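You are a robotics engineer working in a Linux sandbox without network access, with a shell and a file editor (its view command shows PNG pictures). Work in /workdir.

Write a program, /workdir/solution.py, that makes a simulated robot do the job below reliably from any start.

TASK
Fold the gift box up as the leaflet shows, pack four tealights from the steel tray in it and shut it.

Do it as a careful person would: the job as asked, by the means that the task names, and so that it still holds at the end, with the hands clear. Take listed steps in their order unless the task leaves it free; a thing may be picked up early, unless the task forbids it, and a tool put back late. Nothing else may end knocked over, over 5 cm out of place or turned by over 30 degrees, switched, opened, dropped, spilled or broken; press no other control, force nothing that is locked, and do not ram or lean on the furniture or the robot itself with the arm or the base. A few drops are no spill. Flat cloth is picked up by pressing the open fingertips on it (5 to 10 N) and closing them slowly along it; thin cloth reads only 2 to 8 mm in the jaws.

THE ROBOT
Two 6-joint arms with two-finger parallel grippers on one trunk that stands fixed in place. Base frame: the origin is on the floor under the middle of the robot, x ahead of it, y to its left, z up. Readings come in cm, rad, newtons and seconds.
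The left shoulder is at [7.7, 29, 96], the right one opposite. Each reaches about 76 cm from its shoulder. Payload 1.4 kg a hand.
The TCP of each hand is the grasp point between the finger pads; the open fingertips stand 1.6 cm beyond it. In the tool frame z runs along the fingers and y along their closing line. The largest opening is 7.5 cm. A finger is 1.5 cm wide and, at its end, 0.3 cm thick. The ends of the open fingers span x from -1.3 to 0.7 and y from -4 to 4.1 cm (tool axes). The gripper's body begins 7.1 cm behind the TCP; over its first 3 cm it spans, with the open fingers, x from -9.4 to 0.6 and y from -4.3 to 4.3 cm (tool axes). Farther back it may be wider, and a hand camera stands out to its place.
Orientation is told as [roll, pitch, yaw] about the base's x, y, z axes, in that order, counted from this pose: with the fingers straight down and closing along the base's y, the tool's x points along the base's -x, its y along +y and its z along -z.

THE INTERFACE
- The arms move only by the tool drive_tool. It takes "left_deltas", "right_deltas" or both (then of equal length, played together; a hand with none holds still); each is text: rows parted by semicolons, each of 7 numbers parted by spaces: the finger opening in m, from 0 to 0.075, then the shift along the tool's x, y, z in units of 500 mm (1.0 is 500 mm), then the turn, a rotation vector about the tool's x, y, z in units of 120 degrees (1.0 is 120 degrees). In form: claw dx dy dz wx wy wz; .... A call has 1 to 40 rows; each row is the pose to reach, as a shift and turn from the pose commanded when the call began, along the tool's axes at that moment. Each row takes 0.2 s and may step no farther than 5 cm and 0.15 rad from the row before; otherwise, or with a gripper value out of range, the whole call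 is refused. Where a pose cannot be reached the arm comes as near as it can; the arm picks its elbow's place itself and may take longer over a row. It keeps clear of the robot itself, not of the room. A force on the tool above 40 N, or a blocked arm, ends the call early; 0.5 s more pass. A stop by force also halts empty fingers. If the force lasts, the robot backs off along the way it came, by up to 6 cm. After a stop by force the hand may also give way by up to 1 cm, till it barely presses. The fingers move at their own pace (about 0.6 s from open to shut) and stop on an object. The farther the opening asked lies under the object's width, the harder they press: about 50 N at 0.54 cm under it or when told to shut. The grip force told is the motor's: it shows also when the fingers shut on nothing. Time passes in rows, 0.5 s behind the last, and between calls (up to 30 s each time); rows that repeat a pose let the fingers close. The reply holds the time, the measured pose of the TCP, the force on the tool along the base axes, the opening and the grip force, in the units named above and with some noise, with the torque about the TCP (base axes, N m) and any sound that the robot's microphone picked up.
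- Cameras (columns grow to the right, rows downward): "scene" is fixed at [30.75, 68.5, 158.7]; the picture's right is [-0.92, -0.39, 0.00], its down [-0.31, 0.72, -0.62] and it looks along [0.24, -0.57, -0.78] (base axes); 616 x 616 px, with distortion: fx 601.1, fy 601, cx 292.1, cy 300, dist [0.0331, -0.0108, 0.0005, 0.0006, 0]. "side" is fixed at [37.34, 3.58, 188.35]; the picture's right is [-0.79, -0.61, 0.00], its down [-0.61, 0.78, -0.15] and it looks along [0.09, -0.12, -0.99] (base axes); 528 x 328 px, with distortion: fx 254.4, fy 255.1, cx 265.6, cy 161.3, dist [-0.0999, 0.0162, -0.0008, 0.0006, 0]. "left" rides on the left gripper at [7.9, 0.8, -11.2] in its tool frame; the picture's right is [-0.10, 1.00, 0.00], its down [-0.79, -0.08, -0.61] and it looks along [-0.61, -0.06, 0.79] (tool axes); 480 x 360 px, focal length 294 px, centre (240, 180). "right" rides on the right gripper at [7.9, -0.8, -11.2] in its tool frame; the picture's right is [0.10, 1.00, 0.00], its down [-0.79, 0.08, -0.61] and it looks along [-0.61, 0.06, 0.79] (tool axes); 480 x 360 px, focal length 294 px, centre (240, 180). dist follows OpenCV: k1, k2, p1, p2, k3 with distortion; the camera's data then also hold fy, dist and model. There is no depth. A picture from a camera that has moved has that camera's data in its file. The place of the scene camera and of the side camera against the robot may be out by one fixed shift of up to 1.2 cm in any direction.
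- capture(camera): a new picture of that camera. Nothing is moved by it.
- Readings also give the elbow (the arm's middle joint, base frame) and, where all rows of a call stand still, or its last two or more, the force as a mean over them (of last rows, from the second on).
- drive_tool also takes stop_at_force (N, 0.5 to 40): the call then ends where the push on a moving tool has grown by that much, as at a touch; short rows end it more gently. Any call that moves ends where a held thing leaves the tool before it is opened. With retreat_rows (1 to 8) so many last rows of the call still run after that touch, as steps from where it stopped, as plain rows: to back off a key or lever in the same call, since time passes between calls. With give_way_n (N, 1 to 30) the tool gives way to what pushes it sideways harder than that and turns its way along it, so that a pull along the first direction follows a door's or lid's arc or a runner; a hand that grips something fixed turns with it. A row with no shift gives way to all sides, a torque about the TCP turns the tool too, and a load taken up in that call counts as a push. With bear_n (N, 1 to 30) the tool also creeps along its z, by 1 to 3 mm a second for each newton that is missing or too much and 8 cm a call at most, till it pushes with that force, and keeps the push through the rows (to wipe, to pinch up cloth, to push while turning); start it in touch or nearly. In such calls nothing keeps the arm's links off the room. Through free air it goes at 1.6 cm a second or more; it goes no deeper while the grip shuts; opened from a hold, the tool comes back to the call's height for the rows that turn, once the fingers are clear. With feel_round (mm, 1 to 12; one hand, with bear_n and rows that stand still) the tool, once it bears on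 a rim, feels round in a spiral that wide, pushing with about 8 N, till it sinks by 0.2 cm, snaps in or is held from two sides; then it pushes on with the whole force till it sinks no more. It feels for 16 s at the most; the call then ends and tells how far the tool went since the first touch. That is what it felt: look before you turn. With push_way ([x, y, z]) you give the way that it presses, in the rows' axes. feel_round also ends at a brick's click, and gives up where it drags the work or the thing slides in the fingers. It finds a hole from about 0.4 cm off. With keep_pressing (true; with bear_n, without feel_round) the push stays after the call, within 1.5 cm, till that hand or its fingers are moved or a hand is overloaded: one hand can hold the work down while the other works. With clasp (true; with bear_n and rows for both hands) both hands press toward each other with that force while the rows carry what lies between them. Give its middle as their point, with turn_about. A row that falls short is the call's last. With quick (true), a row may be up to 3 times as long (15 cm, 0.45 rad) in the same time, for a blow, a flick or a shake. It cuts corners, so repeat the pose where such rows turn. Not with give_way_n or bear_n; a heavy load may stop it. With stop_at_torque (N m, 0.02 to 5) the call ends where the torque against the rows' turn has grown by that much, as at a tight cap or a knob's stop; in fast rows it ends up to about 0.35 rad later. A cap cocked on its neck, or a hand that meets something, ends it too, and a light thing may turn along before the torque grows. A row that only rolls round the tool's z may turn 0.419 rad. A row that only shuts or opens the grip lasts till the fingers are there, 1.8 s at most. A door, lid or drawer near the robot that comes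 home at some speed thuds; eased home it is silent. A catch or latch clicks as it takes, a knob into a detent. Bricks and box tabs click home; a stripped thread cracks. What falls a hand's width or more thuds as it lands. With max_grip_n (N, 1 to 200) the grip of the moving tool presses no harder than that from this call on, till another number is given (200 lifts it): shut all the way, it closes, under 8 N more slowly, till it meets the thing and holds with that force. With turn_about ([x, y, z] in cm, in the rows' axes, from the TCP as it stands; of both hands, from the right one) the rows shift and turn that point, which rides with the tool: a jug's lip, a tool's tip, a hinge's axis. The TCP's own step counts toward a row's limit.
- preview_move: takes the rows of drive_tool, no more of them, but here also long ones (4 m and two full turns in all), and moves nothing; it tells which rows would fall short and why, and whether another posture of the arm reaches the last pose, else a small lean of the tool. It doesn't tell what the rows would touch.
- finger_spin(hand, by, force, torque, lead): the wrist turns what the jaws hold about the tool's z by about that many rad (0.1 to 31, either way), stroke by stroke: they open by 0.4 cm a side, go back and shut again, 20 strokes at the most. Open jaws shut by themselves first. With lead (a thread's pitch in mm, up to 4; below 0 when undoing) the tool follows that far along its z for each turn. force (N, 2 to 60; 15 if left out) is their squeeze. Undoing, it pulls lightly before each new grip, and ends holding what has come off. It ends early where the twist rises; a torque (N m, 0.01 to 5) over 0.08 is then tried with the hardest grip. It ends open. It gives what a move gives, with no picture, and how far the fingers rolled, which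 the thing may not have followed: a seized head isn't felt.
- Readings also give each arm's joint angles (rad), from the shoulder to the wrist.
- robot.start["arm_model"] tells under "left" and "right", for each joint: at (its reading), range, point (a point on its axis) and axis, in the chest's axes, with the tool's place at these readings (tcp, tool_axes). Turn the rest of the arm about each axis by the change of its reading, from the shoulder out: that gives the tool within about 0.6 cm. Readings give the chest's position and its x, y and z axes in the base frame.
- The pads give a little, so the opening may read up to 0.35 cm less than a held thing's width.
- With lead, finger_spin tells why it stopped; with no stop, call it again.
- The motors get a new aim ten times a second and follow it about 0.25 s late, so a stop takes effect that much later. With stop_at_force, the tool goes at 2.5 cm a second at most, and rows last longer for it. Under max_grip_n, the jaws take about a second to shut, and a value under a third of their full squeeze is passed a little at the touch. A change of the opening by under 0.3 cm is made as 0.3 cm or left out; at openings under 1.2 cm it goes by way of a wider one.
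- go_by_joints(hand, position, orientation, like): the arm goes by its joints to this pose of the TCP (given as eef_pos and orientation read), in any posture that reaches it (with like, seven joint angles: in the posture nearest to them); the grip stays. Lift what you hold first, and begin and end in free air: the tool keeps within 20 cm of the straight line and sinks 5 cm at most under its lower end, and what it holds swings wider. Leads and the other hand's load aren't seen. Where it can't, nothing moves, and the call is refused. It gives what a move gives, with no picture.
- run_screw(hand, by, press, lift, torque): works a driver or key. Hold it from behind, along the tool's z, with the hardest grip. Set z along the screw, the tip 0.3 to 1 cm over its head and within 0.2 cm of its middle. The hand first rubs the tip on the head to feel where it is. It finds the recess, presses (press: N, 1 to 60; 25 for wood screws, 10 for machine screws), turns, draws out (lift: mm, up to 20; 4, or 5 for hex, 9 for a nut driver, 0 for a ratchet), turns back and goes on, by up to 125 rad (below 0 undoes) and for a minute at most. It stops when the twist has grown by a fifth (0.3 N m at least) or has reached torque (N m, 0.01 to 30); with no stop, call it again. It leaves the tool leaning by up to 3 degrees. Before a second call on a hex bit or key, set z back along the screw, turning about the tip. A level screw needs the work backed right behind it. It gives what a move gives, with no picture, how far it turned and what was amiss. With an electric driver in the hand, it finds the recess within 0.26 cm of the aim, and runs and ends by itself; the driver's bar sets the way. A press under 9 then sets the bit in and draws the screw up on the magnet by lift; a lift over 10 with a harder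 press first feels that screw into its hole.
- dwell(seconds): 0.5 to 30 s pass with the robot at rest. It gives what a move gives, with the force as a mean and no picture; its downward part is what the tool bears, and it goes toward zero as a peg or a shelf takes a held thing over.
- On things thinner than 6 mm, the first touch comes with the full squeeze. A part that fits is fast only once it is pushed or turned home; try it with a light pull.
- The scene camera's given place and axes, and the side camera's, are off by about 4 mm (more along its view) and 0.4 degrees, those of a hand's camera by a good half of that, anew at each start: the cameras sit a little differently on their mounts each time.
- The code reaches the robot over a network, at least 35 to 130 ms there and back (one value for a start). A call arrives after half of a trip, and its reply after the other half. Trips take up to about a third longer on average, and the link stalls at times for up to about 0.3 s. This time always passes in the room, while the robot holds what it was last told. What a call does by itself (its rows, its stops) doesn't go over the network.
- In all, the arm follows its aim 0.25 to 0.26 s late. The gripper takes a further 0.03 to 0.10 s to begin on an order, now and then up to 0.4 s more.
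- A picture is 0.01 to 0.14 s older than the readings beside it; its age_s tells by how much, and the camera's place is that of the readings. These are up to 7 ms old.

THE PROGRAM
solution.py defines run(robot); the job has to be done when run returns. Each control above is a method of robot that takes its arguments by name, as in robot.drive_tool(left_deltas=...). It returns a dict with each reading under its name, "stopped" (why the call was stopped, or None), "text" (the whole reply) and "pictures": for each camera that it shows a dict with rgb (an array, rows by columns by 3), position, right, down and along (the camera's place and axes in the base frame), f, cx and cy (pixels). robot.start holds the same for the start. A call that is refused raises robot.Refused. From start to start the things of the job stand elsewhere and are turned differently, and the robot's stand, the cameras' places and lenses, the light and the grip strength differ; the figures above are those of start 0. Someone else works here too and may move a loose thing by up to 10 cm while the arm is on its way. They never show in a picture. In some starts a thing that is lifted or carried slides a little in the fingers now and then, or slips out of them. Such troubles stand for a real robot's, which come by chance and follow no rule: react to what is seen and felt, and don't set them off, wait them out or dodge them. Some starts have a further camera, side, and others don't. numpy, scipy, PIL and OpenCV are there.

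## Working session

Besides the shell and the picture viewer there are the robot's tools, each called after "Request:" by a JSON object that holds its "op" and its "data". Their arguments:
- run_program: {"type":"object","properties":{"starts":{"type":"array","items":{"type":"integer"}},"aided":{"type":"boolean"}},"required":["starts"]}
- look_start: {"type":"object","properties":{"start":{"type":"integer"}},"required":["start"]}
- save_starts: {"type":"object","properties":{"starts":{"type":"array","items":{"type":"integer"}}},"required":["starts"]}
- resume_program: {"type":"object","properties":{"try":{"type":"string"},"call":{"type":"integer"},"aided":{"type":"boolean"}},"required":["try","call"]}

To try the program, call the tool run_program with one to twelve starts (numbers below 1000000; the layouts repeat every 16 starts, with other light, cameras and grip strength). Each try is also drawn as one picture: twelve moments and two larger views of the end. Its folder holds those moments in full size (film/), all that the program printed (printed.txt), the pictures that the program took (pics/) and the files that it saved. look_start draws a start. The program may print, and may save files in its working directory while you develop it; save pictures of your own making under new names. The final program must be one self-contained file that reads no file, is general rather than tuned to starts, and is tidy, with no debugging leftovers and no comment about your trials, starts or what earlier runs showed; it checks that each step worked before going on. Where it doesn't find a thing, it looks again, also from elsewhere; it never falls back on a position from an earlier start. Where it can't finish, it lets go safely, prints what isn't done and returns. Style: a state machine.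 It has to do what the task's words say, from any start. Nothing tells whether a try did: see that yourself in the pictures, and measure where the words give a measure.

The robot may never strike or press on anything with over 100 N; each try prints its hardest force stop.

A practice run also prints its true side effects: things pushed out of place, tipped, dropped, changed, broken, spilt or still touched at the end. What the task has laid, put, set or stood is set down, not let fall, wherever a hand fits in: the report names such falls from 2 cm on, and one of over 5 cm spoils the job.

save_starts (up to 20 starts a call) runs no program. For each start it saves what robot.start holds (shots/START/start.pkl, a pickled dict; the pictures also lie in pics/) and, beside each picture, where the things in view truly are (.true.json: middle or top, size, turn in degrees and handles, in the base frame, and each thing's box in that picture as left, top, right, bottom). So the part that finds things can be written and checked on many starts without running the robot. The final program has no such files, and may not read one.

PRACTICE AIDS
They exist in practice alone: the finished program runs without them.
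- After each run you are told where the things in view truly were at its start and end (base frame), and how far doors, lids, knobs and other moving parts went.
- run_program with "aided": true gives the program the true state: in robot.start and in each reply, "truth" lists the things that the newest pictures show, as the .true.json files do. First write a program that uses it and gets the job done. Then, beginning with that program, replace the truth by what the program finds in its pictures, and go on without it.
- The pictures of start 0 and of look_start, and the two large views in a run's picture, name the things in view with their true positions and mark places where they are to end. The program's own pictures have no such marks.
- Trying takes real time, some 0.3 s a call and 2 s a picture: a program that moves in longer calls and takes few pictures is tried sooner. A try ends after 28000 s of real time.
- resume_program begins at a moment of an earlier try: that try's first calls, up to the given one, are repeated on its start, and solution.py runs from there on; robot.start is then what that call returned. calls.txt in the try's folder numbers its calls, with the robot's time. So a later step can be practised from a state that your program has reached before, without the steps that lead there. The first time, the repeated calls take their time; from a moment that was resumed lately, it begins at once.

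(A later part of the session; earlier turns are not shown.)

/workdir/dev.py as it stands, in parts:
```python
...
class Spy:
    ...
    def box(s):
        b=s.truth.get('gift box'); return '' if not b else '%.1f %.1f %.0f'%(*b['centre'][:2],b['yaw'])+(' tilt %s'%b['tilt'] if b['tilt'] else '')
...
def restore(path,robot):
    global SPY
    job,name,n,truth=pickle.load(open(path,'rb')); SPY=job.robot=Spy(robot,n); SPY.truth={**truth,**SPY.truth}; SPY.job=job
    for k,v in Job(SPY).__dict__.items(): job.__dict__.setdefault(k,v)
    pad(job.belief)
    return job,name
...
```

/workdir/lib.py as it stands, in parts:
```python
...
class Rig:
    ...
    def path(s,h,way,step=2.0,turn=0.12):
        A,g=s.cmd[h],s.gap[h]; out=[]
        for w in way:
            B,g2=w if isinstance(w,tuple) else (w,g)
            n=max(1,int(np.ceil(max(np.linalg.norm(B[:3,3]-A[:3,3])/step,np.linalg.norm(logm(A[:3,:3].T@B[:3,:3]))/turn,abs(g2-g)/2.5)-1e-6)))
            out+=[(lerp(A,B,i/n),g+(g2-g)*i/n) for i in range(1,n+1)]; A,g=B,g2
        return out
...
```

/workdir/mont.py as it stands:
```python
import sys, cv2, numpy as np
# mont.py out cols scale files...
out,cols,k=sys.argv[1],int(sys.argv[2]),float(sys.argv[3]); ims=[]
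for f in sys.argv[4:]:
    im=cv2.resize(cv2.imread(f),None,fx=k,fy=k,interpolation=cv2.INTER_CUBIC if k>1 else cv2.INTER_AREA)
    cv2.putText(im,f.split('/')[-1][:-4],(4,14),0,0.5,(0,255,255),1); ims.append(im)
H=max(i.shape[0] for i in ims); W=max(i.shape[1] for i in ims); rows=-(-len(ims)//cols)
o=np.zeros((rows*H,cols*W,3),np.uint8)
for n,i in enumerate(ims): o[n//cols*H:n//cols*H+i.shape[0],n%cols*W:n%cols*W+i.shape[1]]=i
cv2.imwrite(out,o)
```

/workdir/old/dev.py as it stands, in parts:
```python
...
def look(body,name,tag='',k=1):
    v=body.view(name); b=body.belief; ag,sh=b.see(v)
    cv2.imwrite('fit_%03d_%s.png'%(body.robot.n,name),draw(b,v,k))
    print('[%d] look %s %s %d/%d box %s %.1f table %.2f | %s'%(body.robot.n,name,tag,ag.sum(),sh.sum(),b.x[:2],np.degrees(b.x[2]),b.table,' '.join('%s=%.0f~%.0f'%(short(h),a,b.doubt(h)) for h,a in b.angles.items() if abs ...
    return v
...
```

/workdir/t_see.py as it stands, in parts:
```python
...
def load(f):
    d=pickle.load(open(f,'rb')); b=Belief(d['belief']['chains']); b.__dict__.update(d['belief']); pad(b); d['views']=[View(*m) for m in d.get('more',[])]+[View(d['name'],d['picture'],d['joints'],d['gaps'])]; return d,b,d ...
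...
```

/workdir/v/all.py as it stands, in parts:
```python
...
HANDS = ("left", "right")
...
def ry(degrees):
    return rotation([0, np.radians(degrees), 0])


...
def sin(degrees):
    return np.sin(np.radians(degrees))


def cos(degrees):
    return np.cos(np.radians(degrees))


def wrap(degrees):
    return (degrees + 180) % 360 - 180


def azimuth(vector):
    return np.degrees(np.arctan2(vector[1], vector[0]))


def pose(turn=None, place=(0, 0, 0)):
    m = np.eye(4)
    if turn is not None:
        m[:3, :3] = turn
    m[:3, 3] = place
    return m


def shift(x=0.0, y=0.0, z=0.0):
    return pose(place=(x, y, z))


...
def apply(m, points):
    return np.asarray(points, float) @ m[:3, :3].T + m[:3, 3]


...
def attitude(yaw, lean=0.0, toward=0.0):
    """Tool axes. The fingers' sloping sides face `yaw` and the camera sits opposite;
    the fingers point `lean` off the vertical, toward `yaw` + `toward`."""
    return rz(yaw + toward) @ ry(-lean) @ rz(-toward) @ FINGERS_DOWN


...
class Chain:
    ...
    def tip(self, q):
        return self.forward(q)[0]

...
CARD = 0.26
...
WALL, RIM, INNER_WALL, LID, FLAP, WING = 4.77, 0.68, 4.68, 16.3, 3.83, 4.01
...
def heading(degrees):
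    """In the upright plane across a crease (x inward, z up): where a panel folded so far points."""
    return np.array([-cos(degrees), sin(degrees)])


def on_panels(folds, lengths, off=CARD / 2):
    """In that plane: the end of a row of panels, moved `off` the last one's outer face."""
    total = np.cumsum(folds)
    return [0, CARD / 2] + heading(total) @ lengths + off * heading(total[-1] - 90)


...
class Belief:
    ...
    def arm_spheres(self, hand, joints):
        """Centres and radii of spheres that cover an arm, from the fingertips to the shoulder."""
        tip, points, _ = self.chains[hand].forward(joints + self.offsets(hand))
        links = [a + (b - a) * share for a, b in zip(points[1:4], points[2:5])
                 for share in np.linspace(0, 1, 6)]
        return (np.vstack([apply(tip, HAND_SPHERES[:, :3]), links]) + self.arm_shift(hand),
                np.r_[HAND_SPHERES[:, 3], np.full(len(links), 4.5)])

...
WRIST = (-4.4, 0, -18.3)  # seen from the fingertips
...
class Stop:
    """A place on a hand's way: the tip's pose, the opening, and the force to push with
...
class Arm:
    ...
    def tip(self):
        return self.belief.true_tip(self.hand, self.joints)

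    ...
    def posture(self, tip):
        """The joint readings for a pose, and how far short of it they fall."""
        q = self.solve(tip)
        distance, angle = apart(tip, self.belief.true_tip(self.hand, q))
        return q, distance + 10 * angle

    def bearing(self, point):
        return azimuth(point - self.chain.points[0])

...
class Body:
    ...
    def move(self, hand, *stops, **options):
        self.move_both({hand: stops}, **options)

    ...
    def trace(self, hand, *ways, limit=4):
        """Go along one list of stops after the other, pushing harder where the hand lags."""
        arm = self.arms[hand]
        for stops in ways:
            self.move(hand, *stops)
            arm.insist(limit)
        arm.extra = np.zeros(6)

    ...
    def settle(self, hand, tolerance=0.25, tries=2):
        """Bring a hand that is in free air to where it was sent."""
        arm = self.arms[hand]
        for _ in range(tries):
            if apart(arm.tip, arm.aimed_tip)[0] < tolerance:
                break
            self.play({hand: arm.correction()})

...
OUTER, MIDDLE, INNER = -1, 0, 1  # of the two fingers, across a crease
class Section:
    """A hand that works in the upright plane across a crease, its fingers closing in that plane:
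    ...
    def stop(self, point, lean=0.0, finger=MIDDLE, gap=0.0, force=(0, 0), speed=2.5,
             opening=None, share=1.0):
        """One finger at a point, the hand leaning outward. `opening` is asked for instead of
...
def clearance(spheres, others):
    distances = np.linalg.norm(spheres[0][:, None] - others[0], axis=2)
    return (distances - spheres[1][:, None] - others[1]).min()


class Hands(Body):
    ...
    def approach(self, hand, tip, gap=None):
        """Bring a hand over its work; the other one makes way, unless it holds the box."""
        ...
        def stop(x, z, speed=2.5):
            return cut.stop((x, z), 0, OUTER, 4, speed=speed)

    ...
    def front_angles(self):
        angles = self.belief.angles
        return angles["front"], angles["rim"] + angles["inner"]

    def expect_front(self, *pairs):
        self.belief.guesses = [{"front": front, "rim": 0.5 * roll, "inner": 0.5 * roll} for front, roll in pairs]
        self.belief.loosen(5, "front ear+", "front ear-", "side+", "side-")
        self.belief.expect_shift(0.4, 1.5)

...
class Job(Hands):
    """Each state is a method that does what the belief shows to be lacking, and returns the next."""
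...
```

Request:
{"op": "resume_program", "data": {"try": "runs/086_start3", "call": 252, "aided": true}}

```text
start 3: the program crashed; ended at 423 s after 42 calls; force stops 0; side effects: gift tray was pushed out of place; gift front is still touched; gift inner is still touched; gift roll is still touched; picture: runs/089_start3/film.png
truly, at the start (base frame, cm): gift box middle [32.5, 29.7, 74.1], turned 166.0 degrees; tealight middle [37.1, -18.6, 75.4], turned 175.0 degrees; gift box inside top [32.5, 29.6, 74.3], turned 166.0 degrees; tealight middle [33.2, -26.7, 75.4], turned -145.0 degrees; tealight middle [40.6, -30.2, 75.4], turned -165.0 degrees; tealight middle [44.5, -22.1, 75.4], turned 155.0 degrees; steel tray middle [38.8, -24.4, 74.6], turned -25.0 degrees; gift box lid middle [27.3, 8.7, 74.1], turned to -0.0 degrees (shut 90.0, open 0.0); gift box left lid wing middle [36.5, 6.1, 74.1], turned to 0.0 degrees (shut 90.0, open 0.0); gift box back wall middle [29.9, 19.0, 74.1], turned to -0.0 degrees (shut 90.0, open 0.0); gift box left back ear middle [40.1, 16.5, 74.1], turned to 0.0 degrees (shut 90.0, open 0.0); gift box lid flap middle [24.9, -1.0, 74.1], turned to 0.0 degrees (shut 90.0, open 0.0); gift box right lid wing middle [18.0, 10.7, 74.1], turned to 0.0 degrees (shut 90.0, open 0.0); gift box right back ear middle [19.6, 21.6, 74.1], turned to 0.0 degrees (shut 90.0, open 0.0); gift box left side middle [42.8, 27.2, 74.1], turned to -0.0 degrees (shut 90.0, open 0.0); gift box right side middle [22.3, 32.3, 74.1], turned to -0.0 degrees (shut 90.0, open 0.0)
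truly, at the end (base frame, cm): gift box middle [38.9, 7.4, 74.6], turned -176.0 degrees; tealight middle [34.9, -35.7, 75.4], turned -160.0 degrees; gift box inside top [38.9, 7.3, 74.8], turned -176.0 degrees; tealight middle [34.9, -44.8, 75.4], turned -120.0 degrees; tealight middle [43.1, -44.7, 75.4], turned -140.0 degrees; tealight middle [43.1, -35.6, 75.4], turned -180.0 degrees; gift box right front ear middle [33.2, 15.5, 77.4], turned to 89.7 degrees (shut 90.0, open 0.0); gift box front wall middle [38.5, 16.1, 77.0], turned to 90.2 degrees (shut 90.0, open 0.0); gift box inner wall middle [38.6, 15.4, 77.3], turned to 115.1 degrees (shut 90.0, open 0.0); gift box wall top middle [38.7, 15.8, 79.5], turned to 63.0 degrees (shut 90.0, open 0.0); gift box right back ear middle [31.3, -4.0, 77.5], turned to -4.0 degrees (shut 90.0, open 0.0); gift box right side middle [30.8, 7.0, 77.5], turned to 88.0 degrees (shut 90.0, open 0.0); gift box left front ear middle [43.8, 16.1, 76.8], turned to 89.7 degrees (shut 90.0, open 0.0); gift box back wall middle [39.6, -3.6, 74.7], turned to -0.2 degrees (shut 90.0, open 0.0); gift box right lid wing middle [30.8, -15.0, 75.3], turned to 0.0 degrees (shut 90.0, open 0.0); gift box lid middle [40.3, -14.1, 74.8], turned to 0.2 degrees (shut 90.0, open 0.0)
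truly, parts that move: gift box lid turns from 90 (shut) to 0 (open) degrees: -0 at the start, -0.1 to 0.3 on the way, 0.2 at the end; gift box left lid wing turns from 90 (shut) to 0 (open) degrees: 0 at the start, 0 to 0 on the way, 0 at the end; gift box back wall turns from 90 (shut) to 0 (open) degrees: -0 at the start, -0.7 to 0.4 on the way, -0.2 at the end; gift box left back ear turns from 90 (shut) to 0 (open) degrees: 0 at the start, -0.9 to 0 on the way, -0.9 at the end; gift box lid flap turns from 90 (shut) to 0 (open) degrees: 0 at the start, 0 to 0 on the way, 0 at the end; gift box right lid wing turns from 90 (shut) to 0 (open) degrees: 0 at the start, 0 to 0 on the way, 0 at the end; gift box right back ear turns from 90 (shut) to 0 (open) degrees: 0 at the start, -4 to 0 on the way, -4 at the end; gift box left side turns from 90 (shut) to 0 (open) degrees: -0 at the start, -0 to 87.8 on the way, 87.8 at the end
Traceback (most recent call last):
  File "solution.py", line 17, in run
    try: tuck(job,job.front_hand,heel)
         ~~~~^^^^^^^^^^^^^^^^^^^^^^^^^
  File "/workdir/ex6.py", line 17, in tuck
    finish(job,cut)
    ~~~~~~^^^^^^^^^
  File "/workdir/ex6.py", line 38, in heel
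    job.move(H,heeled(cut,22,0.9,press,gap=1.2)); W('p%d'%press); pic('p%d'%press)
    ~~~~~~~~^^^^^^^^^^^^^^^^^^^^^^^^^^^^^^^^^^^^
  File "/workdir/runs/089_start3/all.py", line 1049, in move
    self.move_both({hand: stops}, **options)
    ~~~~~~~~~~~~~~^^^^^^^^^^^^^^^^^^^^^^^^^^
  File "/workdir/runs/089_start3/all.py", line 1052, in move_both
    self.play({hand: self.arms[hand].commands(self.arms[hand].steps(stops))
    ~~~~~~~~~^^^^^^^^^^^^^^^^^^^^^^^^^^^^^^^^^^^^^^^^^^^^^^^^^^^^^^^^^^^^^^
  File "/workdir/runs/089_start3/all.py", line 1039, in play
    raise Stopped(stop or "out of reach")
dev.Stopped: stopped in row 2 (left hand): the arm was blocked (hand on something outside); the commanded pose is now the measured one
```

```bash
cd /workdir && d=$(ls -d runs/089*); cat $d/log.txt | cut -c1-170; grep -c . $d/trace.txt; grep tilt $d/trace.txt | cut -c1-120 | tail -4; python mont.py v/a.png 2 1.3 $d/my_0.png $d/my_p18.png
```

```text
[255] look le 124/129 x1 box -0.2 0.1 0 z0.1 | fr=53~1(52) rim=24~6(29) in=22~5(14) s+=84~1(83) fe+=83~1(83) be+=-4~6(-4) s-=86~2(81) fe-=84~1(83?)
   [269]  !! ['stopped in row 2 (left hand): the held thing left the tool']
light 275 phi 0.3 corner [0.29 1.31 0.44] rail [ 0.31  8.27 10.27] g1.07 N5 {'front': 90, 'inner': 121, 'rim': 56}
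  F [-0.8, 0.5, -1.4] M [0.02, -0.08, -0.03] qerr [ 0.05  0.11  0.29 -0.57  0.22  0.03] q [ 27.1   30.83 119.69  26.41  93.62  29.51]
8 279 phi 8.0 corner [0.46 1.4  0.87] rail [0.48 9.7  9.6 ] g1.07 N4 {'front': 90, 'inner': 120, 'rim': 58}
15 282 phi 15.2 corner [0.26 1.19 0.94] rail [ 0.36 10.51  8.57] g1.07 N4 {'front': 90, 'inner': 120, 'rim': 58}
19 285 phi 19.3 corner [0.21 1.21 0.8 ] rail [ 0.2  11.05  7.75] g1.07 N3 {'front': 90, 'inner': 120, 'rim': 58}
22 288 phi 21.7 corner [0.56 1.56 1.04] rail [ 0.53 11.68  7.57] g1.07 N3 {'front': 90, 'inner': 120, 'rim': 58}
  F [2.6, -3.4, 4.3] M [0.03, -0.73, -0.07] qerr [ 0.06 -0.07 -0.51  0.1  -0.24 -0.23] q [22.17 47.9  94.08 54.72 84.   22.69]
p6 290 phi 21.7 corner [0.62 1.53 0.97] rail [ 0.59 11.65  7.49] g1.07 N3 {'front': 90, 'inner': 119, 'rim': 58}
  F [1.5, -0.6, 9.1] M [0.03, -1.09, -0.14] qerr [ 0.17  0.04 -0.51 -0.02 -0.24  0.  ] q [22.29 48.01 94.08 54.6  84.   22.92]
p12 292 phi 21.7 corner [0.66 1.5  0.85] rail [ 0.62 11.63  7.37] g1.07 N3 {'front': 90, 'inner': 118, 'rim': 60}
  F [1.3, -2.9, 13.8] M [0.15, -1.85, -0.17] qerr [ 0.17  0.16 -0.4  -0.3  -0.41 -0.11] q [22.29 48.13 94.19 54.32 83.82 22.8 ]
   [294]  !! ['stopped in row 2 (left hand): the arm was blocked (hand on something outside)']
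{'back': 0, 'front': 90, 'inner': 115, 'back ear-': -1, 'front ear-': 90, 'wing-': 0, 'side-': 88, 'lid': 0, 'flap': 0, 'back ear+': -4, 'front ear+': 90, 'wing+': 0, 'si
37
[287] 418 settle l 5.7,-8.0,1.5 err -0.2,0.3,0.1 g1.1 N3 F4 |  | 38.9 7.4 -176 tilt 4
[290] 420  l 5.7,-8.0,1.4 err -0.2,0.3,0.1 g1.1 N3 F9 |  | 38.9 7.4 -177 tilt 4
[292] 422  l 5.7,-8.0,1.3 err -0.2,0.3,-0.1 g1.1 N3 F14 | in=118 rim=60 | 38.9 7.4 -176 tilt 4
[294] 423  l 5.8,-8.0,1.4 err -0.2,0.4,0.0 g1.0 N2 F5 | in=115 rim=63 | 38.9 7.4 -176 tilt 3[ WARN:0@0.021] global loadsave.cpp:275 findDecoder imread_('runs/089_start3/my_p18.png'): can't open/read file: check file path/integrity
Traceback (most recent call last):
  File "/workdir/mont.py", line 5, in <module>
    im=cv2.resize(cv2.imread(f),None,fx=k,fy=k,interpolation=cv2.INTER_CUBIC if k>1 else cv2.INTER_AREA)
cv2.error: OpenCV(4.12.0) /io/opencv/modules/imgproc/src/resize.cpp:4208: error: (-215:Assertion failed) !ssize.empty() in function 'resize'
```

View /workdir/v/a.png

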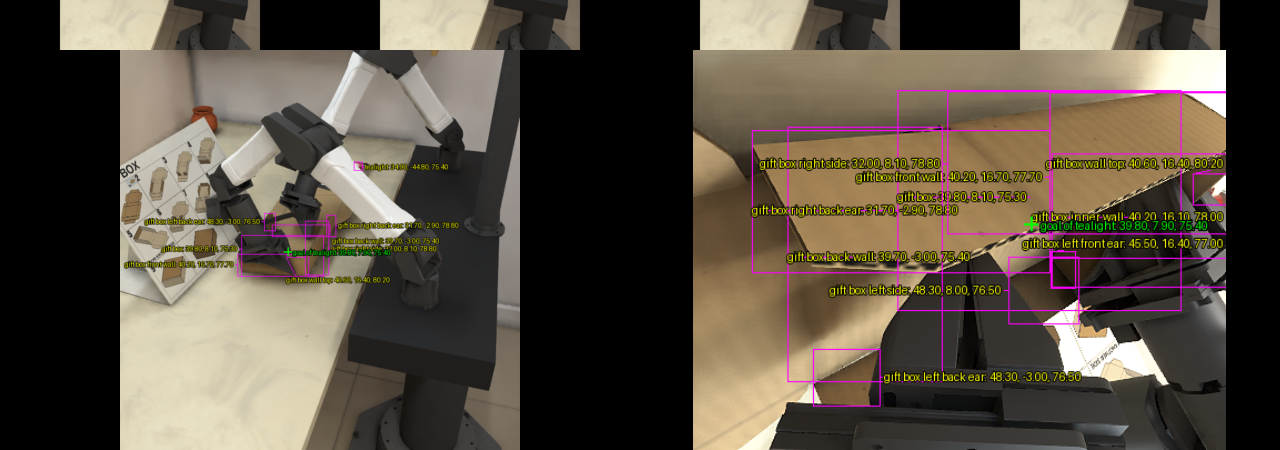

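```bash
cd /workdir && d=$(ls -d runs/089*); python mont.py v/a.png 2 1.3 $d/my_0.png $d/my_p12.png
```

```text
(no output)
```

View /workdir/v/a.png

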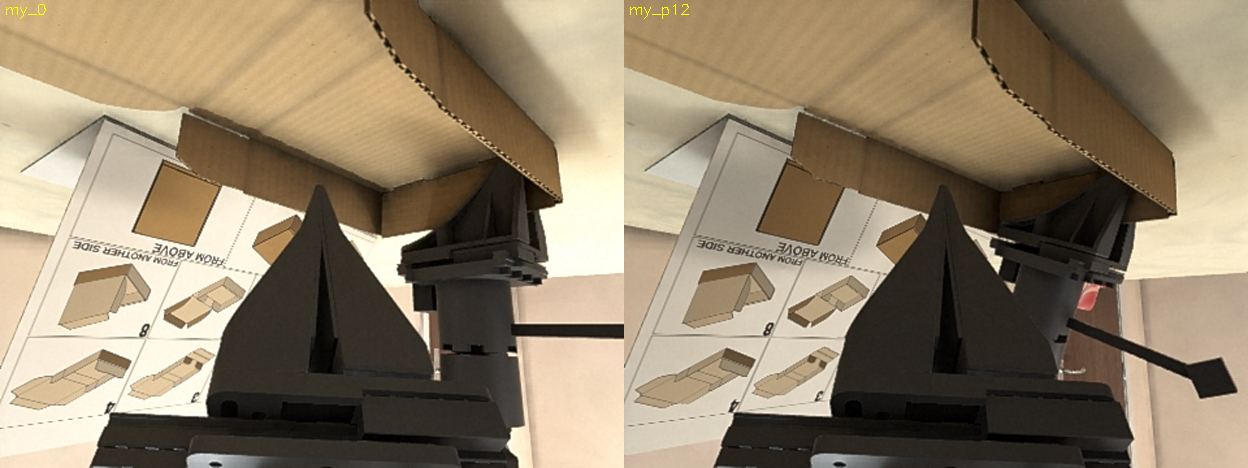

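```bash
cd /workdir && cat > t_feas.py <<'E'
import dev,pickle
from dev import *
class R:
    Refused=Exception
    start=pickle.load(open('shots/3/start.pkl','rb'))
job=Job(R); be=job.belief
for lid_right in (1,0):
  for X in (38,41.5):
    be.x[:4]=X,6 if lid_right else -4.5,np.pi*lid_right,74
    fh=HANDS[1-lid_right]; A=job.arms[fh]; B=job.arms[HANDS[lid_right]]; s=np.sign(be.box[0,0]); res=[]
    for a1,sl in product((-5.5,-3),(0,15,30)):
        cut=Section(A,'front',a1*s); t1=cut.stop((0.33,0.8)).tip@pose(ry(-sl)); q1,s1=A.posture(t1); S1=be.arm_spheres(fh,q1); best=[]
        out=azimuth(-be.box[:3,1])
        for a2,dy,lean,tw in product((0,2,4,6),(-45,-30,-15,0,15),(0,10,20,30),(-60,-30,0,30)):
            p=apply(be.box,(a2*s,-8.1,5.4)); k=np.sign(wrap(out)); t2=pose(attitude(out+k*dy,lean,k*tw),p)@shift(0.3)
            q2,s2=B.posture(t2)
            if s2<0.1: best.append((min(clearance(S1,be.arm_spheres(B.hand,q2)),3)-0.05*lean-0.01*abs(dy),clearance(S1,be.arm_spheres(B.hand,q2)),a2,dy,lean,tw))
        b=max(best); print(fh,X,'a1',a1,'slant',sl,'w%.0f'%apply(t1,WRIST)[0],'clear %.1f'%b[1],'a2,dy,lean,tw',b[2:])
E
python t_feas.py
```

```text
left 38 a1 -5.5 slant 0 w37 clear -2.9 a2,dy,lean,tw (6, -45, 30, 30)
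left 38 a1 -5.5 slant 15 w32 clear 0.1 a2,dy,lean,tw (6, -45, 30, 30)
left 38 a1 -5.5 slant 30 w27 clear 2.2 a2,dy,lean,tw (6, -45, 30, 30)
left 38 a1 -3 slant 0 w39 clear -4.9 a2,dy,lean,tw (0, 15, 20, -60)
left 38 a1 -3 slant 15 w35 clear -1.6 a2,dy,lean,tw (6, -45, 30, 30)
left 38 a1 -3 slant 30 w30 clear 0.0 a2,dy,lean,tw (6, -45, 30, 30)
left 41.5 a1 -5.5 slant 0 w40 clear -4.4 a2,dy,lean,tw (4, -45, 30, 30)
left 41.5 a1 -5.5 slant 15 w36 clear -1.4 a2,dy,lean,tw (4, -45, 30, 30)
left 41.5 a1 -5.5 slant 30 w31 clear 0.5 a2,dy,lean,tw (4, -45, 30, 30)
left 41.5 a1 -3 slant 0 w43 clear -4.7 a2,dy,lean,tw (0, 0, 30, -30)
left 41.5 a1 -3 slant 15 w38 clear -3.5 a2,dy,lean,tw (6, -30, 30, 0)
left 41.5 a1 -3 slant 30 w33 clear -1.6 a2,dy,lean,tw (4, -45, 30, 30)
right 38 a1 -5.5 slant 0 w37 clear -2.7 a2,dy,lean,tw (6, -30, 30, 30)
right 38 a1 -5.5 slant 15 w32 clear 0.4 a2,dy,lean,tw (6, -30, 30, 30)
right 38 a1 -5.5 slant 30 w27 clear 2.6 a2,dy,lean,tw (6, -30, 30, 30)
right 38 a1 -3 slant 0 w39 clear -4.9 a2,dy,lean,tw (0, 15, 20, -60)
right 38 a1 -3 slant 15 w35 clear -1.5 a2,dy,lean,tw (6, -30, 30, 30)
right 38 a1 -3 slant 30 w30 clear 0.3 a2,dy,lean,tw (6, -30, 30, 30)
right 41.5 a1 -5.5 slant 0 w40 clear -4.4 a2,dy,lean,tw (4, -45, 30, 30)
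right 41.5 a1 -5.5 slant 15 w36 clear -1.6 a2,dy,lean,tw (6, -15, 30, 0)
right 41.5 a1 -5.5 slant 30 w31 clear 0.6 a2,dy,lean,tw (6, -15, 30, 0)
right 41.5 a1 -3 slant 0 w43 clear -4.7 a2,dy,lean,tw (0, 0, 30, -30)
right 41.5 a1 -3 slant 15 w38 clear -3.1 a2,dy,lean,tw (6, -15, 30, 0)
right 41.5 a1 -3 slant 30 w33 clear -1.7 a2,dy,lean,tw (6, -15, 30, 0)
```

```bash
cd /workdir && cat > ex6.py <<'E'
from dev import *
import dev
def tuck(job,hand,D=1.4,limit=16):
    self=job; cut=Section(self.arms[hand],"front"); arm=cut.arm
    self.approach(hand,cut.stop((-5,14)).tip,5); self.look(hand); front,roll=self.front_angles()
    def astride(front, roll, along, off=0.2, push=2.0):
        lean = np.interp(roll, (55, 80, 97, 113, 130), (50, 42, 36, 26, 14))
        rim=min(0.8*roll,90)
        point, outward = on_panels([front,rim,roll-rim],[WALL,RIM,along],off), heading(front - 90)
        gap = ((point - [0, CARD / 2]) @ outward - CARD / 2) / (outward @ [cos(lean), sin(lean)])
        gap = np.clip(gap, 4.5 if roll < 95 else 3.3, 7.5)
        return cut.stop(point, lean, INNER, gap, push * heading(min(front + roll + 90, 265)), 1 if push else 2)
    def at_foot(z, gap, force, lean=0, x=-0.1): return cut.stop((x, z), lean, OUTER, gap, force, 1)
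    self.move(hand, astride(front,roll,D+0.5, 3, 0), astride(front,roll,D+0.5, 1, 0)); self.settle(hand)
    self.trace(hand, *[[astride(f,max(r,roll),D,push=p)] for f,r,p in ((75,45,2),(88,55,4),(90,70,6),(90,85,6),(90,100,6),(90,112,6),(90,112,6))],limit=limit-6)
    self.trace(hand, [astride(88,120,2.6,push=5)],[astride(86,132,3.6,push=3)],
               *[[at_foot(z, 3.3, (0, -2), 5, -0.3)] for z in (1.8, 0.9, 0.3, 0.2)], limit=6.5)
    for gap in (2.4, 1.8, 1.2, 0): self.move(hand, *[at_foot(0.35, gap, (1, -1))] * 2)
    self.trace(hand, *[[at_foot(0.35, 0, (2, 0), x=0.4)]] * 2, limit=6)
    self.move(hand, cut.stop((0.4, 1.5), gap=3, speed=1.5), cut.stop((0.4, 11), gap=3),max_grip_n=200)
def home(job,hand):
    self=job; arm=self.arms[hand]; be=self.belief
    job.expect_front((90,180),(53,100)); self.look(hand)
    point=apply(be.box,(0,-8.2,5.2)); yaw=min((azimuth(s*be.box[:3,1]) for s in (1,-1)),key=lambda y:abs(wrap(y-arm.bearing(point))))
    def stop(z,press=0,speed=1.5): return Stop(pose(attitude(yaw),point+(0,0,z))@shift(0.3),0,(0,0,-press),speed)
    self.move(hand,stop(5,speed=2.5),stop(1)); self.settle(hand)
    for press in (4,8,12,16,20,24): self.move(hand,stop(0,press))
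    self.move(hand,stop(0),stop(6))
E
cat > solution.py <<'E'
import sys; sys.path.insert(0,'/workdir')
from ex6 import *
def run(robot):
    job,name=restore('/workdir/runs/086_start3/cp/252_roll_front_wall.pkl',robot)
    try: tuck(job,job.front_hand); home(job,job.front_hand)
    except Exception as e: print('EXC',repr(e))
E
cat > last.sh <<'E'
#!/bin/bash
d=$(ls -d /workdir/runs/* | tail -1); grep -v "held thing" $d/log.txt | cut -c1-150; grep -vE "${1:-settle|go_by}" $d/trace.txt | sed 's/^\[\([0-9]*\)\] [0-9]* /\1 /; s/ | *$//' | cut -c1-130
E
chmod +x last.sh
```

```text
(no output)
```

Request:
{"op": "resume_program", "data": {"try": "runs/086_start3", "call": 252, "aided": true}}

```text
start 3: the program ran to its end; ended at 420 s after 36 calls; force stops 0; side effects: gift tray was pushed out of place; gift is still touched; picture: runs/090_start3/film.png
truly, at the start (base frame, cm): gift box middle [32.5, 29.7, 74.1], turned 166.0 degrees; tealight middle [37.1, -18.6, 75.4], turned 175.0 degrees; gift box inside top [32.5, 29.6, 74.3], turned 166.0 degrees; tealight middle [33.2, -26.7, 75.4], turned -145.0 degrees; tealight middle [40.6, -30.2, 75.4], turned -165.0 degrees; tealight middle [44.5, -22.1, 75.4], turned 155.0 degrees; steel tray middle [38.8, -24.4, 74.6], turned -25.0 degrees; gift box lid middle [27.3, 8.7, 74.1], turned to -0.0 degrees (shut 90.0, open 0.0); gift box left lid wing middle [36.5, 6.1, 74.1], turned to 0.0 degrees (shut 90.0, open 0.0); gift box back wall middle [29.9, 19.0, 74.1], turned to -0.0 degrees (shut 90.0, open 0.0); gift box left back ear middle [40.1, 16.5, 74.1], turned to 0.0 degrees (shut 90.0, open 0.0); gift box lid flap middle [24.9, -1.0, 74.1], turned to 0.0 degrees (shut 90.0,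 open 0.0); gift box right lid wing middle [18.0, 10.7, 74.1], turned to 0.0 degrees (shut 90.0, open 0.0); gift box right back ear middle [19.6, 21.6, 74.1], turned to 0.0 degrees (shut 90.0, open 0.0); gift box left side middle [42.8, 27.2, 74.1], turned to -0.0 degrees (shut 90.0, open 0.0); gift box right side middle [22.3, 32.3, 74.1], turned to -0.0 degrees (shut 90.0, open 0.0)
truly, at the end (base frame, cm): gift box middle [38.9, 7.6, 74.1], turned -177.0 degrees; tealight middle [34.9, -35.7, 75.4], turned -160.0 degrees; gift box inside top [38.9, 7.4, 74.3], turned -177.0 degrees; tealight middle [34.9, -44.8, 75.4], turned -120.0 degrees; tealight middle [43.1, -44.7, 75.4], turned -140.0 degrees; tealight middle [43.1, -35.6, 75.4], turned -180.0 degrees; gift box back wall middle [39.5, -3.4, 74.2], turned to 0.2 degrees (shut 90.0, open 0.0); gift box right back ear middle [30.9, -3.9, 76.5], turned to -4.0 degrees (shut 90.0, open 0.0); gift box inner wall middle [38.3, 17.2, 80.1], turned to 32.1 degrees (shut 90.0, open 0.0); gift box right side middle [30.5, 7.2, 76.6], turned to 84.6 degrees (shut 90.0, open 0.0); gift box wall top middle [38.2, 19.1, 78.3], turned to 54.7 degrees (shut 90.0, open 0.0); gift box front wall middle [38.3, 17.7, 76.1], turned to 52.1 degrees (shut 90.0, open 0.0); gift box left front ear middle [44.1, 16.6, 77.0], turned to 83.3 degrees (shut 90.0, open 0.0); gift box right front ear middle [32.9, 16.0, 76.8], turned to 83.3 degrees (shut 90.0, open 0.0); gift box left back ear middle [48.0, -2.9, 76.5], turned to -0.9 degrees (shut 90.0, open 0.0); gift box left side middle [47.4, 8.1, 76.5], turned to 80.6 degrees (shut 90.0, open 0.0)
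truly, parts that move: gift box lid turns from 90 (shut) to 0 (open) degrees: -0 at the start, -0 to -0 on the way, -0 at the end; gift box left lid wing turns from 90 (shut) to 0 (open) degrees: 0 at the start, 0 to 0 on the way, 0 at the end; gift box back wall turns from 90 (shut) to 0 (open) degrees: -0 at the start, -0 to 0.2 on the way, 0.2 at the end; gift box left back ear turns from 90 (shut) to 0 (open) degrees: 0 at the start, -0.9 to 0 on the way, -0.9 at the end; gift box lid flap turns from 90 (shut) to 0 (open) degrees: 0 at the start, 0 to 0 on the way, 0 at the end; gift box right lid wing turns from 90 (shut) to 0 (open) degrees: 0 at the start, 0 to 0 on the way, 0 at the end; gift box right back ear turns from 90 (shut) to 0 (open) degrees: 0 at the start, -4 to 0 on the way, -4 at the end; gift box left side turns from 90 (shut) to 0 (open) degrees: -0 at the start, -0 to 90.3 on the way, 80.6 at the end
```

```bash
cd /workdir && ./last.sh
```

```text
[255] look le 89/107 x2 box 0.1 0.1 -0 z0.1 | fr=53~2(52) rim=23~6(29) in=21~5(14) s+=82~4(83) fe+=83~2(83) be+=-4~6(-4) s-=85~2(81) fe-=84~1(83)
[279] look le 79/88 x4 box -0.1 0.1 0 z0.1 | rim=45~6(55) in=45~6(32)
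254 approach l 0.2,-13.7,13.9 err 0.2,-0.1,-0.1 g5.0 N0 F4
256  l 0.1,-14.0,5.1 err 0.1,-0.2,0.2 g4.4 N0 F4
259  l 0.3,-10.6,4.7 err 0.3,-0.0,-0.2 g4.4 N0 F4 | fr=74 fe-=86 fe+=86
260  l 0.3,-8.9,4.6 err 0.3,-0.1,-0.1 g4.4 N1 F4 | fr=88 fe-=92 fe+=91 s+=82 rim=35
261  l 0.3,-8.5,4.4 err 0.3,-0.1,0.0 g4.4 N2 F6 | fr=92 in=18 fe-=98 fe+=100 rim=41
262  l 0.3,-8.6,4.4 err 0.3,-0.3,0.4 g4.4 N2 F6 | in=20
263  l 0.3,-8.2,4.6 err 0.3,-0.3,0.6 g3.3 N1 F8 | in=23 rim=48
264  l 0.2,-8.2,4.7 err 0.2,-0.1,0.9 g3.3 N0 F12 | in=26 fe-=99 s-=82 rim=49
265  l 0.2,-8.2,4.6 err 0.2,-0.1,0.8 g3.3 N0 F12 | rim=51
266  l 0.3,-8.2,4.7 err 0.3,-0.9,1.4 g3.3 N0 F18 | in=30
267  l 0.3,-8.3,4.6 err 0.3,-1.1,2.2 g3.6 N0 F26 | in=37 s-=83 rim=52 | 38.8 7.6 -177
268  l 0.2,-8.1,4.9 err 0.2,-0.8,2.9 g3.2 N0 F26 | s+=83 rim=54
269  l 0.4,-8.2,4.6 err 0.4,-0.9,3.6 g3.2 N0 F33 | s-=84 rim=56
270  l 0.5,-8.3,4.2 err 0.5,-1.0,3.8 g3.2 N0 F34 | in=39 s+=84 rim=57
271  l 0.4,-8.2,4.2 err 0.4,-0.9,3.9 g3.3 N0 F34 | s-=85 rim=59
272  l 0.2,-7.8,4.7 err 0.2,-0.3,4.4 g2.4 N0 F26 | s+=86 rim=60
273  l 0.1,-7.5,3.5 err 0.1,0.3,3.2 g1.9 N4 F12 | fr=91 in=40 fe-=92 s-=90 fe+=92 s+=90 rim=98
274  l 0.1,-7.8,3.5 err 0.1,0.3,3.1 g1.3 N11 F15 | in=59 fe-=90 fe+=90
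275  l -0.1,-8.0,3.5 err -0.1,0.7,3.2 g1.3 N54 F15 | in=60 rim=97
276  l 0.1,-7.7,3.4 err 0.1,0.5,3.1 g1.3 N54 F19
277  l 0.0,-7.7,3.4 err 0.0,0.5,3.0 g1.3 N54 F23 | fr=90
278  l -0.3,-7.9,11.1 err -0.3,0.4,0.1 g3.0 N0 F2 | fr=53 in=32 fe-=83 s-=81 fe+=83 s+=85 rim=55 | 38.9 7.6 -177
280  l 0.2,-8.8,6.4 err 0.2,-0.3,0.2 g0.0 N40 F3 | fr=50 in=35 rim=64
282  l 0.1,-8.5,5.4 err 0.1,-0.0,0.2 g0.0 N40 F9 | in=41 fe-=86 s-=84 rim=71
283  l 0.1,-8.4,5.3 err 0.1,0.1,0.1 g0.0 N40 F9 | fr=49 in=42 s-=86 s+=86 rim=72
284  l 0.1,-8.3,5.0 err 0.1,0.2,-0.2 g0.0 N40 F11 | in=43 fe-=89 s-=88 fe+=86 s+=89 rim=74
285  l 0.1,-8.2,4.9 err 0.1,0.3,-0.3 g0.0 N40 F14 | fe-=90 s-=90 fe+=88 s+=90 rim=76
286  l 0.2,-8.2,4.8 err 0.2,0.3,-0.4 g0.0 N40 F16
287  l 0.2,-8.3,4.7 err 0.2,0.2,-0.5 g0.0 N40 F20
288  l -0.2,-8.4,11.2 err -0.2,0.1,-0.0 g0.0 N40 F2 | fr=52 in=32 fe-=83 s-=81 fe+=83 s+=85 rim=55
```

```bash
cd /workdir && for s in 3 11 13 0; do echo "## $s"; grep -E "flatten|scoop/wait|right_wall|release" runs/086_start$s/trace.txt | grep -E " s[+-]=" | sed 's/^\[\([0-9]*\)\] [0-9]* /\1 /; s/ err.* g/ g/' | cut -c1-110; done
```

```text
## 3
40 nick/release l -5.1,-0.1,8.5 g7.5 N0 F4 | s-=20 | 32.8 29.8 165
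79 nick/release l 5.5,-0.1,8.4 g7.2 N0 F6 | s+=17 | 38.3 6.2 -180
98 flatten l 4.5,-0.1,0.9 g1.7 N8 F21 | be+=-10 fe+=-10 s+=142 | 38.9 7.0 -178
99 flatten/wait dwell | be+=-19 fe+=-18 s+=145
100 flatten/release l 5.6,-0.1,8.5 g7.2 N0 F5 | be+=-4 fe+=-4 s+=84 | 38.7 7.2 -178
151 fold_front_ears/right_wall l 6.5,-5.6,3.3 g4.0 N1 F5 | s+=89
152 fold_front_ears/right_wall l 6.3,-5.7,3.1 g4.0 N1 F6 | s+=92
154 fold_front_ears/right_wall l 7.3,-5.2,10.1 g4.0 N0 F1 | s+=85 | 38.8 7.3 -177
162 fold_front_ears/right_wall l -8.3,-5.7,3.0 g4.0 N0 F6 | s-=66 | 38.8 7.4 -177
163 fold_front_ears/right_wall l -6.6,-5.7,2.9 g4.0 N1 F6 | s-=87
164 fold_front_ears/right_wall l -6.2,-5.5,3.0 g4.0 N1 F6 | s-=92
166 fold_front_ears/right_wall l -8.0,-5.1,9.9 g4.0 N0 F2 | s-=81
181 nick/release l 1.0,-10.7,8.5 g7.2 N0 F3 | fe-=83 s-=81
194 nick/release l 0.9,-10.5,8.5 g7.2 N0 F3 | fe-=83 s-=81
207 nick/release l 1.0,-10.5,8.3 g7.3 N0 F2 | in=-1 fe-=83 s-=81 rim=5 | 38.8 7.5 -177
220 nick/release l 0.8,-10.4,8.3 g7.3 N0 F3 | in=-1 fe-=83 s-=81 rim=9 | 38.8 7.6 -177
## 11
40 nick/release l 5.3,-0.0,8.6 g7.3 N0 F3 | s+=3 | 42.9 37.2 165
49 nick/release l 5.2,-0.1,8.6 g7.3 N0 F5 | s+=18 | 42.5 37.2 165
96 nick/release l -5.3,0.3,8.3 g7.3 N0 F7 | s-=6 | 36.8 21.9 180
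105 nick/release l -5.1,0.2,8.2 g7.3 N0 F5 | s-=24 | 36.7 21.8 180
124 flatten l -2.3,0.3,-0.3 g1.7 N6 F21 | be-=-16 fe-=-16 s-=142 s+=70 | 33.8 21.1 -178
125 flatten/wait dwell | be-=-20 fe-=-20 s-=144 | 33.7 21.1 -178
126 flatten/release l -4.9,0.1,8.2 g7.5 N0 F5 | be-=-5 fe-=-5 s-=85 | 33.4 20.8 -178
150 flatten l 4.7,-0.0,0.6 g2.6 N6 F24 | be+=-6 fe+=-6 s+=138 | 38.1 6.4 -180
151 flatten/wait dwell | be+=-15 fe+=-15 s+=142 | 39.3 6.3 178
152 flatten/release l 5.2,0.2,8.7 g7.5 N0 F5 | be+=1 fe+=1 s+=83
201 fold_front_ears/right_wall l 6.5,-5.5,3.2 g4.0 N0 F5 | s+=89
202 fold_front_ears/right_wall l 6.4,-5.6,3.2 g4.0 N1 F6 | s+=92
204 fold_front_ears/right_wall l 7.4,-5.3,10.0 g4.0 N0 F3 | s+=83
212 fold_front_ears/right_wall l -7.8,-5.8,2.8 g4.0 N0 F9 | s-=73
213 fold_front_ears/right_wall l -6.4,-5.5,2.9 g4.0 N0 F9 | s-=90
214 fold_front_ears/right_wall l -6.2,-5.5,3.0 g4.0 N0 F8 | s-=92
216 fold_front_ears/right_wall l -8.1,-5.2,9.9 g4.0 N0 F2 | s-=86
231 nick/release l 1.1,-10.6,8.5 g7.3 N0 F3 | fe-=84 s-=86 | 39.3 6.4 179
244 nick/release l 1.2,-10.6,8.3 g7.3 N0 F2 | fe-=84 s-=86 | 39.4 6.5 179
256 nick/release l 1.2,-10.6,8.4 g7.3 N0 F3 | in=-1 fe-=84 s-=86 rim=6 | 39.4 6.6 179
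269 nick/release l 1.2,-10.5,8.4 g7.3 N0 F3 | in=-1 fe-=84 s-=86 rim=9 | 39.4 6.8 179
## 13
37 nick/release l -5.3,0.2,8.5 g7.3 N0 F6 | s-=9 | 46.8 36.9 18
46 nick/release l -5.3,0.2,8.4 g7.5 N0 F4 | s-=18 | 46.0 36.6 18
84 nick/release l 5.5,-0.2,8.7 g7.5 N0 F5 | s+=20 | 37.6 22.1 0
124 flatten r -4.8,0.1,0.9 g1.6 N9 F23 | be-=-10 fe-=-9 s-=142 | 38.4 -4.2 0
125 flatten/wait dwell | be-=-20 fe-=-20 s-=145
126 flatten/release r -5.0,-0.1,8.5 g7.5 N0 F5 | be-=-5 fe-=-5 s-=84 | 38.4 -4.3 0
175 fold_front_ears/right_wall r 8.3,-5.7,2.9 g4.0 N0 F7 | s+=69
176 fold_front_ears/right_wall r 6.6,-5.7,3.1 g4.0 N0 F8 | s+=90
177 fold_front_ears/right_wall r 6.4,-5.6,3.0 g4.0 N1 F9 | s+=92
179 fold_front_ears/right_wall r 8.1,-5.0,9.9 g4.0 N0 F3 | s+=80
188 fold_front_ears/right_wall r -6.5,-5.6,3.3 g4.0 N0 F5 | s-=86
189 fold_front_ears/right_wall r -6.1,-5.6,3.3 g4.0 N0 F6 | s-=92
191 fold_front_ears/right_wall r -7.3,-5.4,10.2 g4.0 N0 F2 | s-=85
204 nick/release r -1.3,-10.5,8.1 g7.5 N0 F2 | in=-1 fe+=81 s+=80 rim=5 | 38.3 -4.6 -1
## 0
39 nick/release l 5.4,-0.1,8.7 g7.3 N0 F6 | s+=7 | 52.4 27.3 -169
48 nick/release l 5.5,-0.0,8.4 g7.3 N0 F5 | s+=14 | 51.9 27.3 -169
83 nick/release l -5.8,0.0,8.8 g7.5 N0 F6 | s-=16 | 42.2 22.3 179
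92 scoop/wait dwell | be-=-7 fe-=-7 s-=140 | 42.0 22.2 179
102 flatten l -3.7,-0.1,0.3 g1.6 N6 F21 | be-=-8 fe-=-8 s-=139 | 40.9 22.2 179
104 flatten/release l -4.9,-0.1,8.5 g7.5 N0 F7 | be-=-0 fe-=-0 s-=82 | 40.8 22.1 179
129 flatten l 5.5,-3.6,0.8 g1.7 N8 F24 | be+=-5 fe+=-5 s+=139
130 flatten/wait dwell | be+=-14 fe+=-14 s+=143
131 flatten/release l 5.5,-4.0,8.6 g7.3 N0 F5 | be+=0 fe+=0 s+=82 | 42.3 6.3 180
181 fold_front_ears/right_wall l 6.4,-5.4,3.3 g4.0 N0 F7 | s+=89
182 fold_front_ears/right_wall l 6.2,-5.6,3.2 g4.0 N0 F6 | s+=92
184 fold_front_ears/right_wall l 7.5,-5.3,9.9 g4.0 N0 F3 | s+=83
192 fold_front_ears/right_wall l -8.1,-5.8,2.4 g4.0 N0 F9 | s-=69
193 fold_front_ears/right_wall l -6.5,-5.7,2.9 g4.0 N1 F8 | s-=88
194 fold_front_ears/right_wall l -6.3,-5.5,3.0 g4.0 N0 F8 | s-=92
196 fold_front_ears/right_wall l -8.0,-5.3,10.1 g4.0 N0 F2 | s-=82
208 nick/release l 1.2,-10.7,8.2 g7.3 N0 F2 | fe-=84 s-=82 | 41.8 6.8 -177
220 nick/release l 1.3,-10.3,8.4 g7.5 N0 F3 | fe-=84 s-=82 | 41.8 6.9 -177
232 nick/release l 1.1,-10.5,8.4 g7.3 N0 F1 | in=-1 fe-=84 s-=82 rim=9 | 41.8 7.1 -177
```

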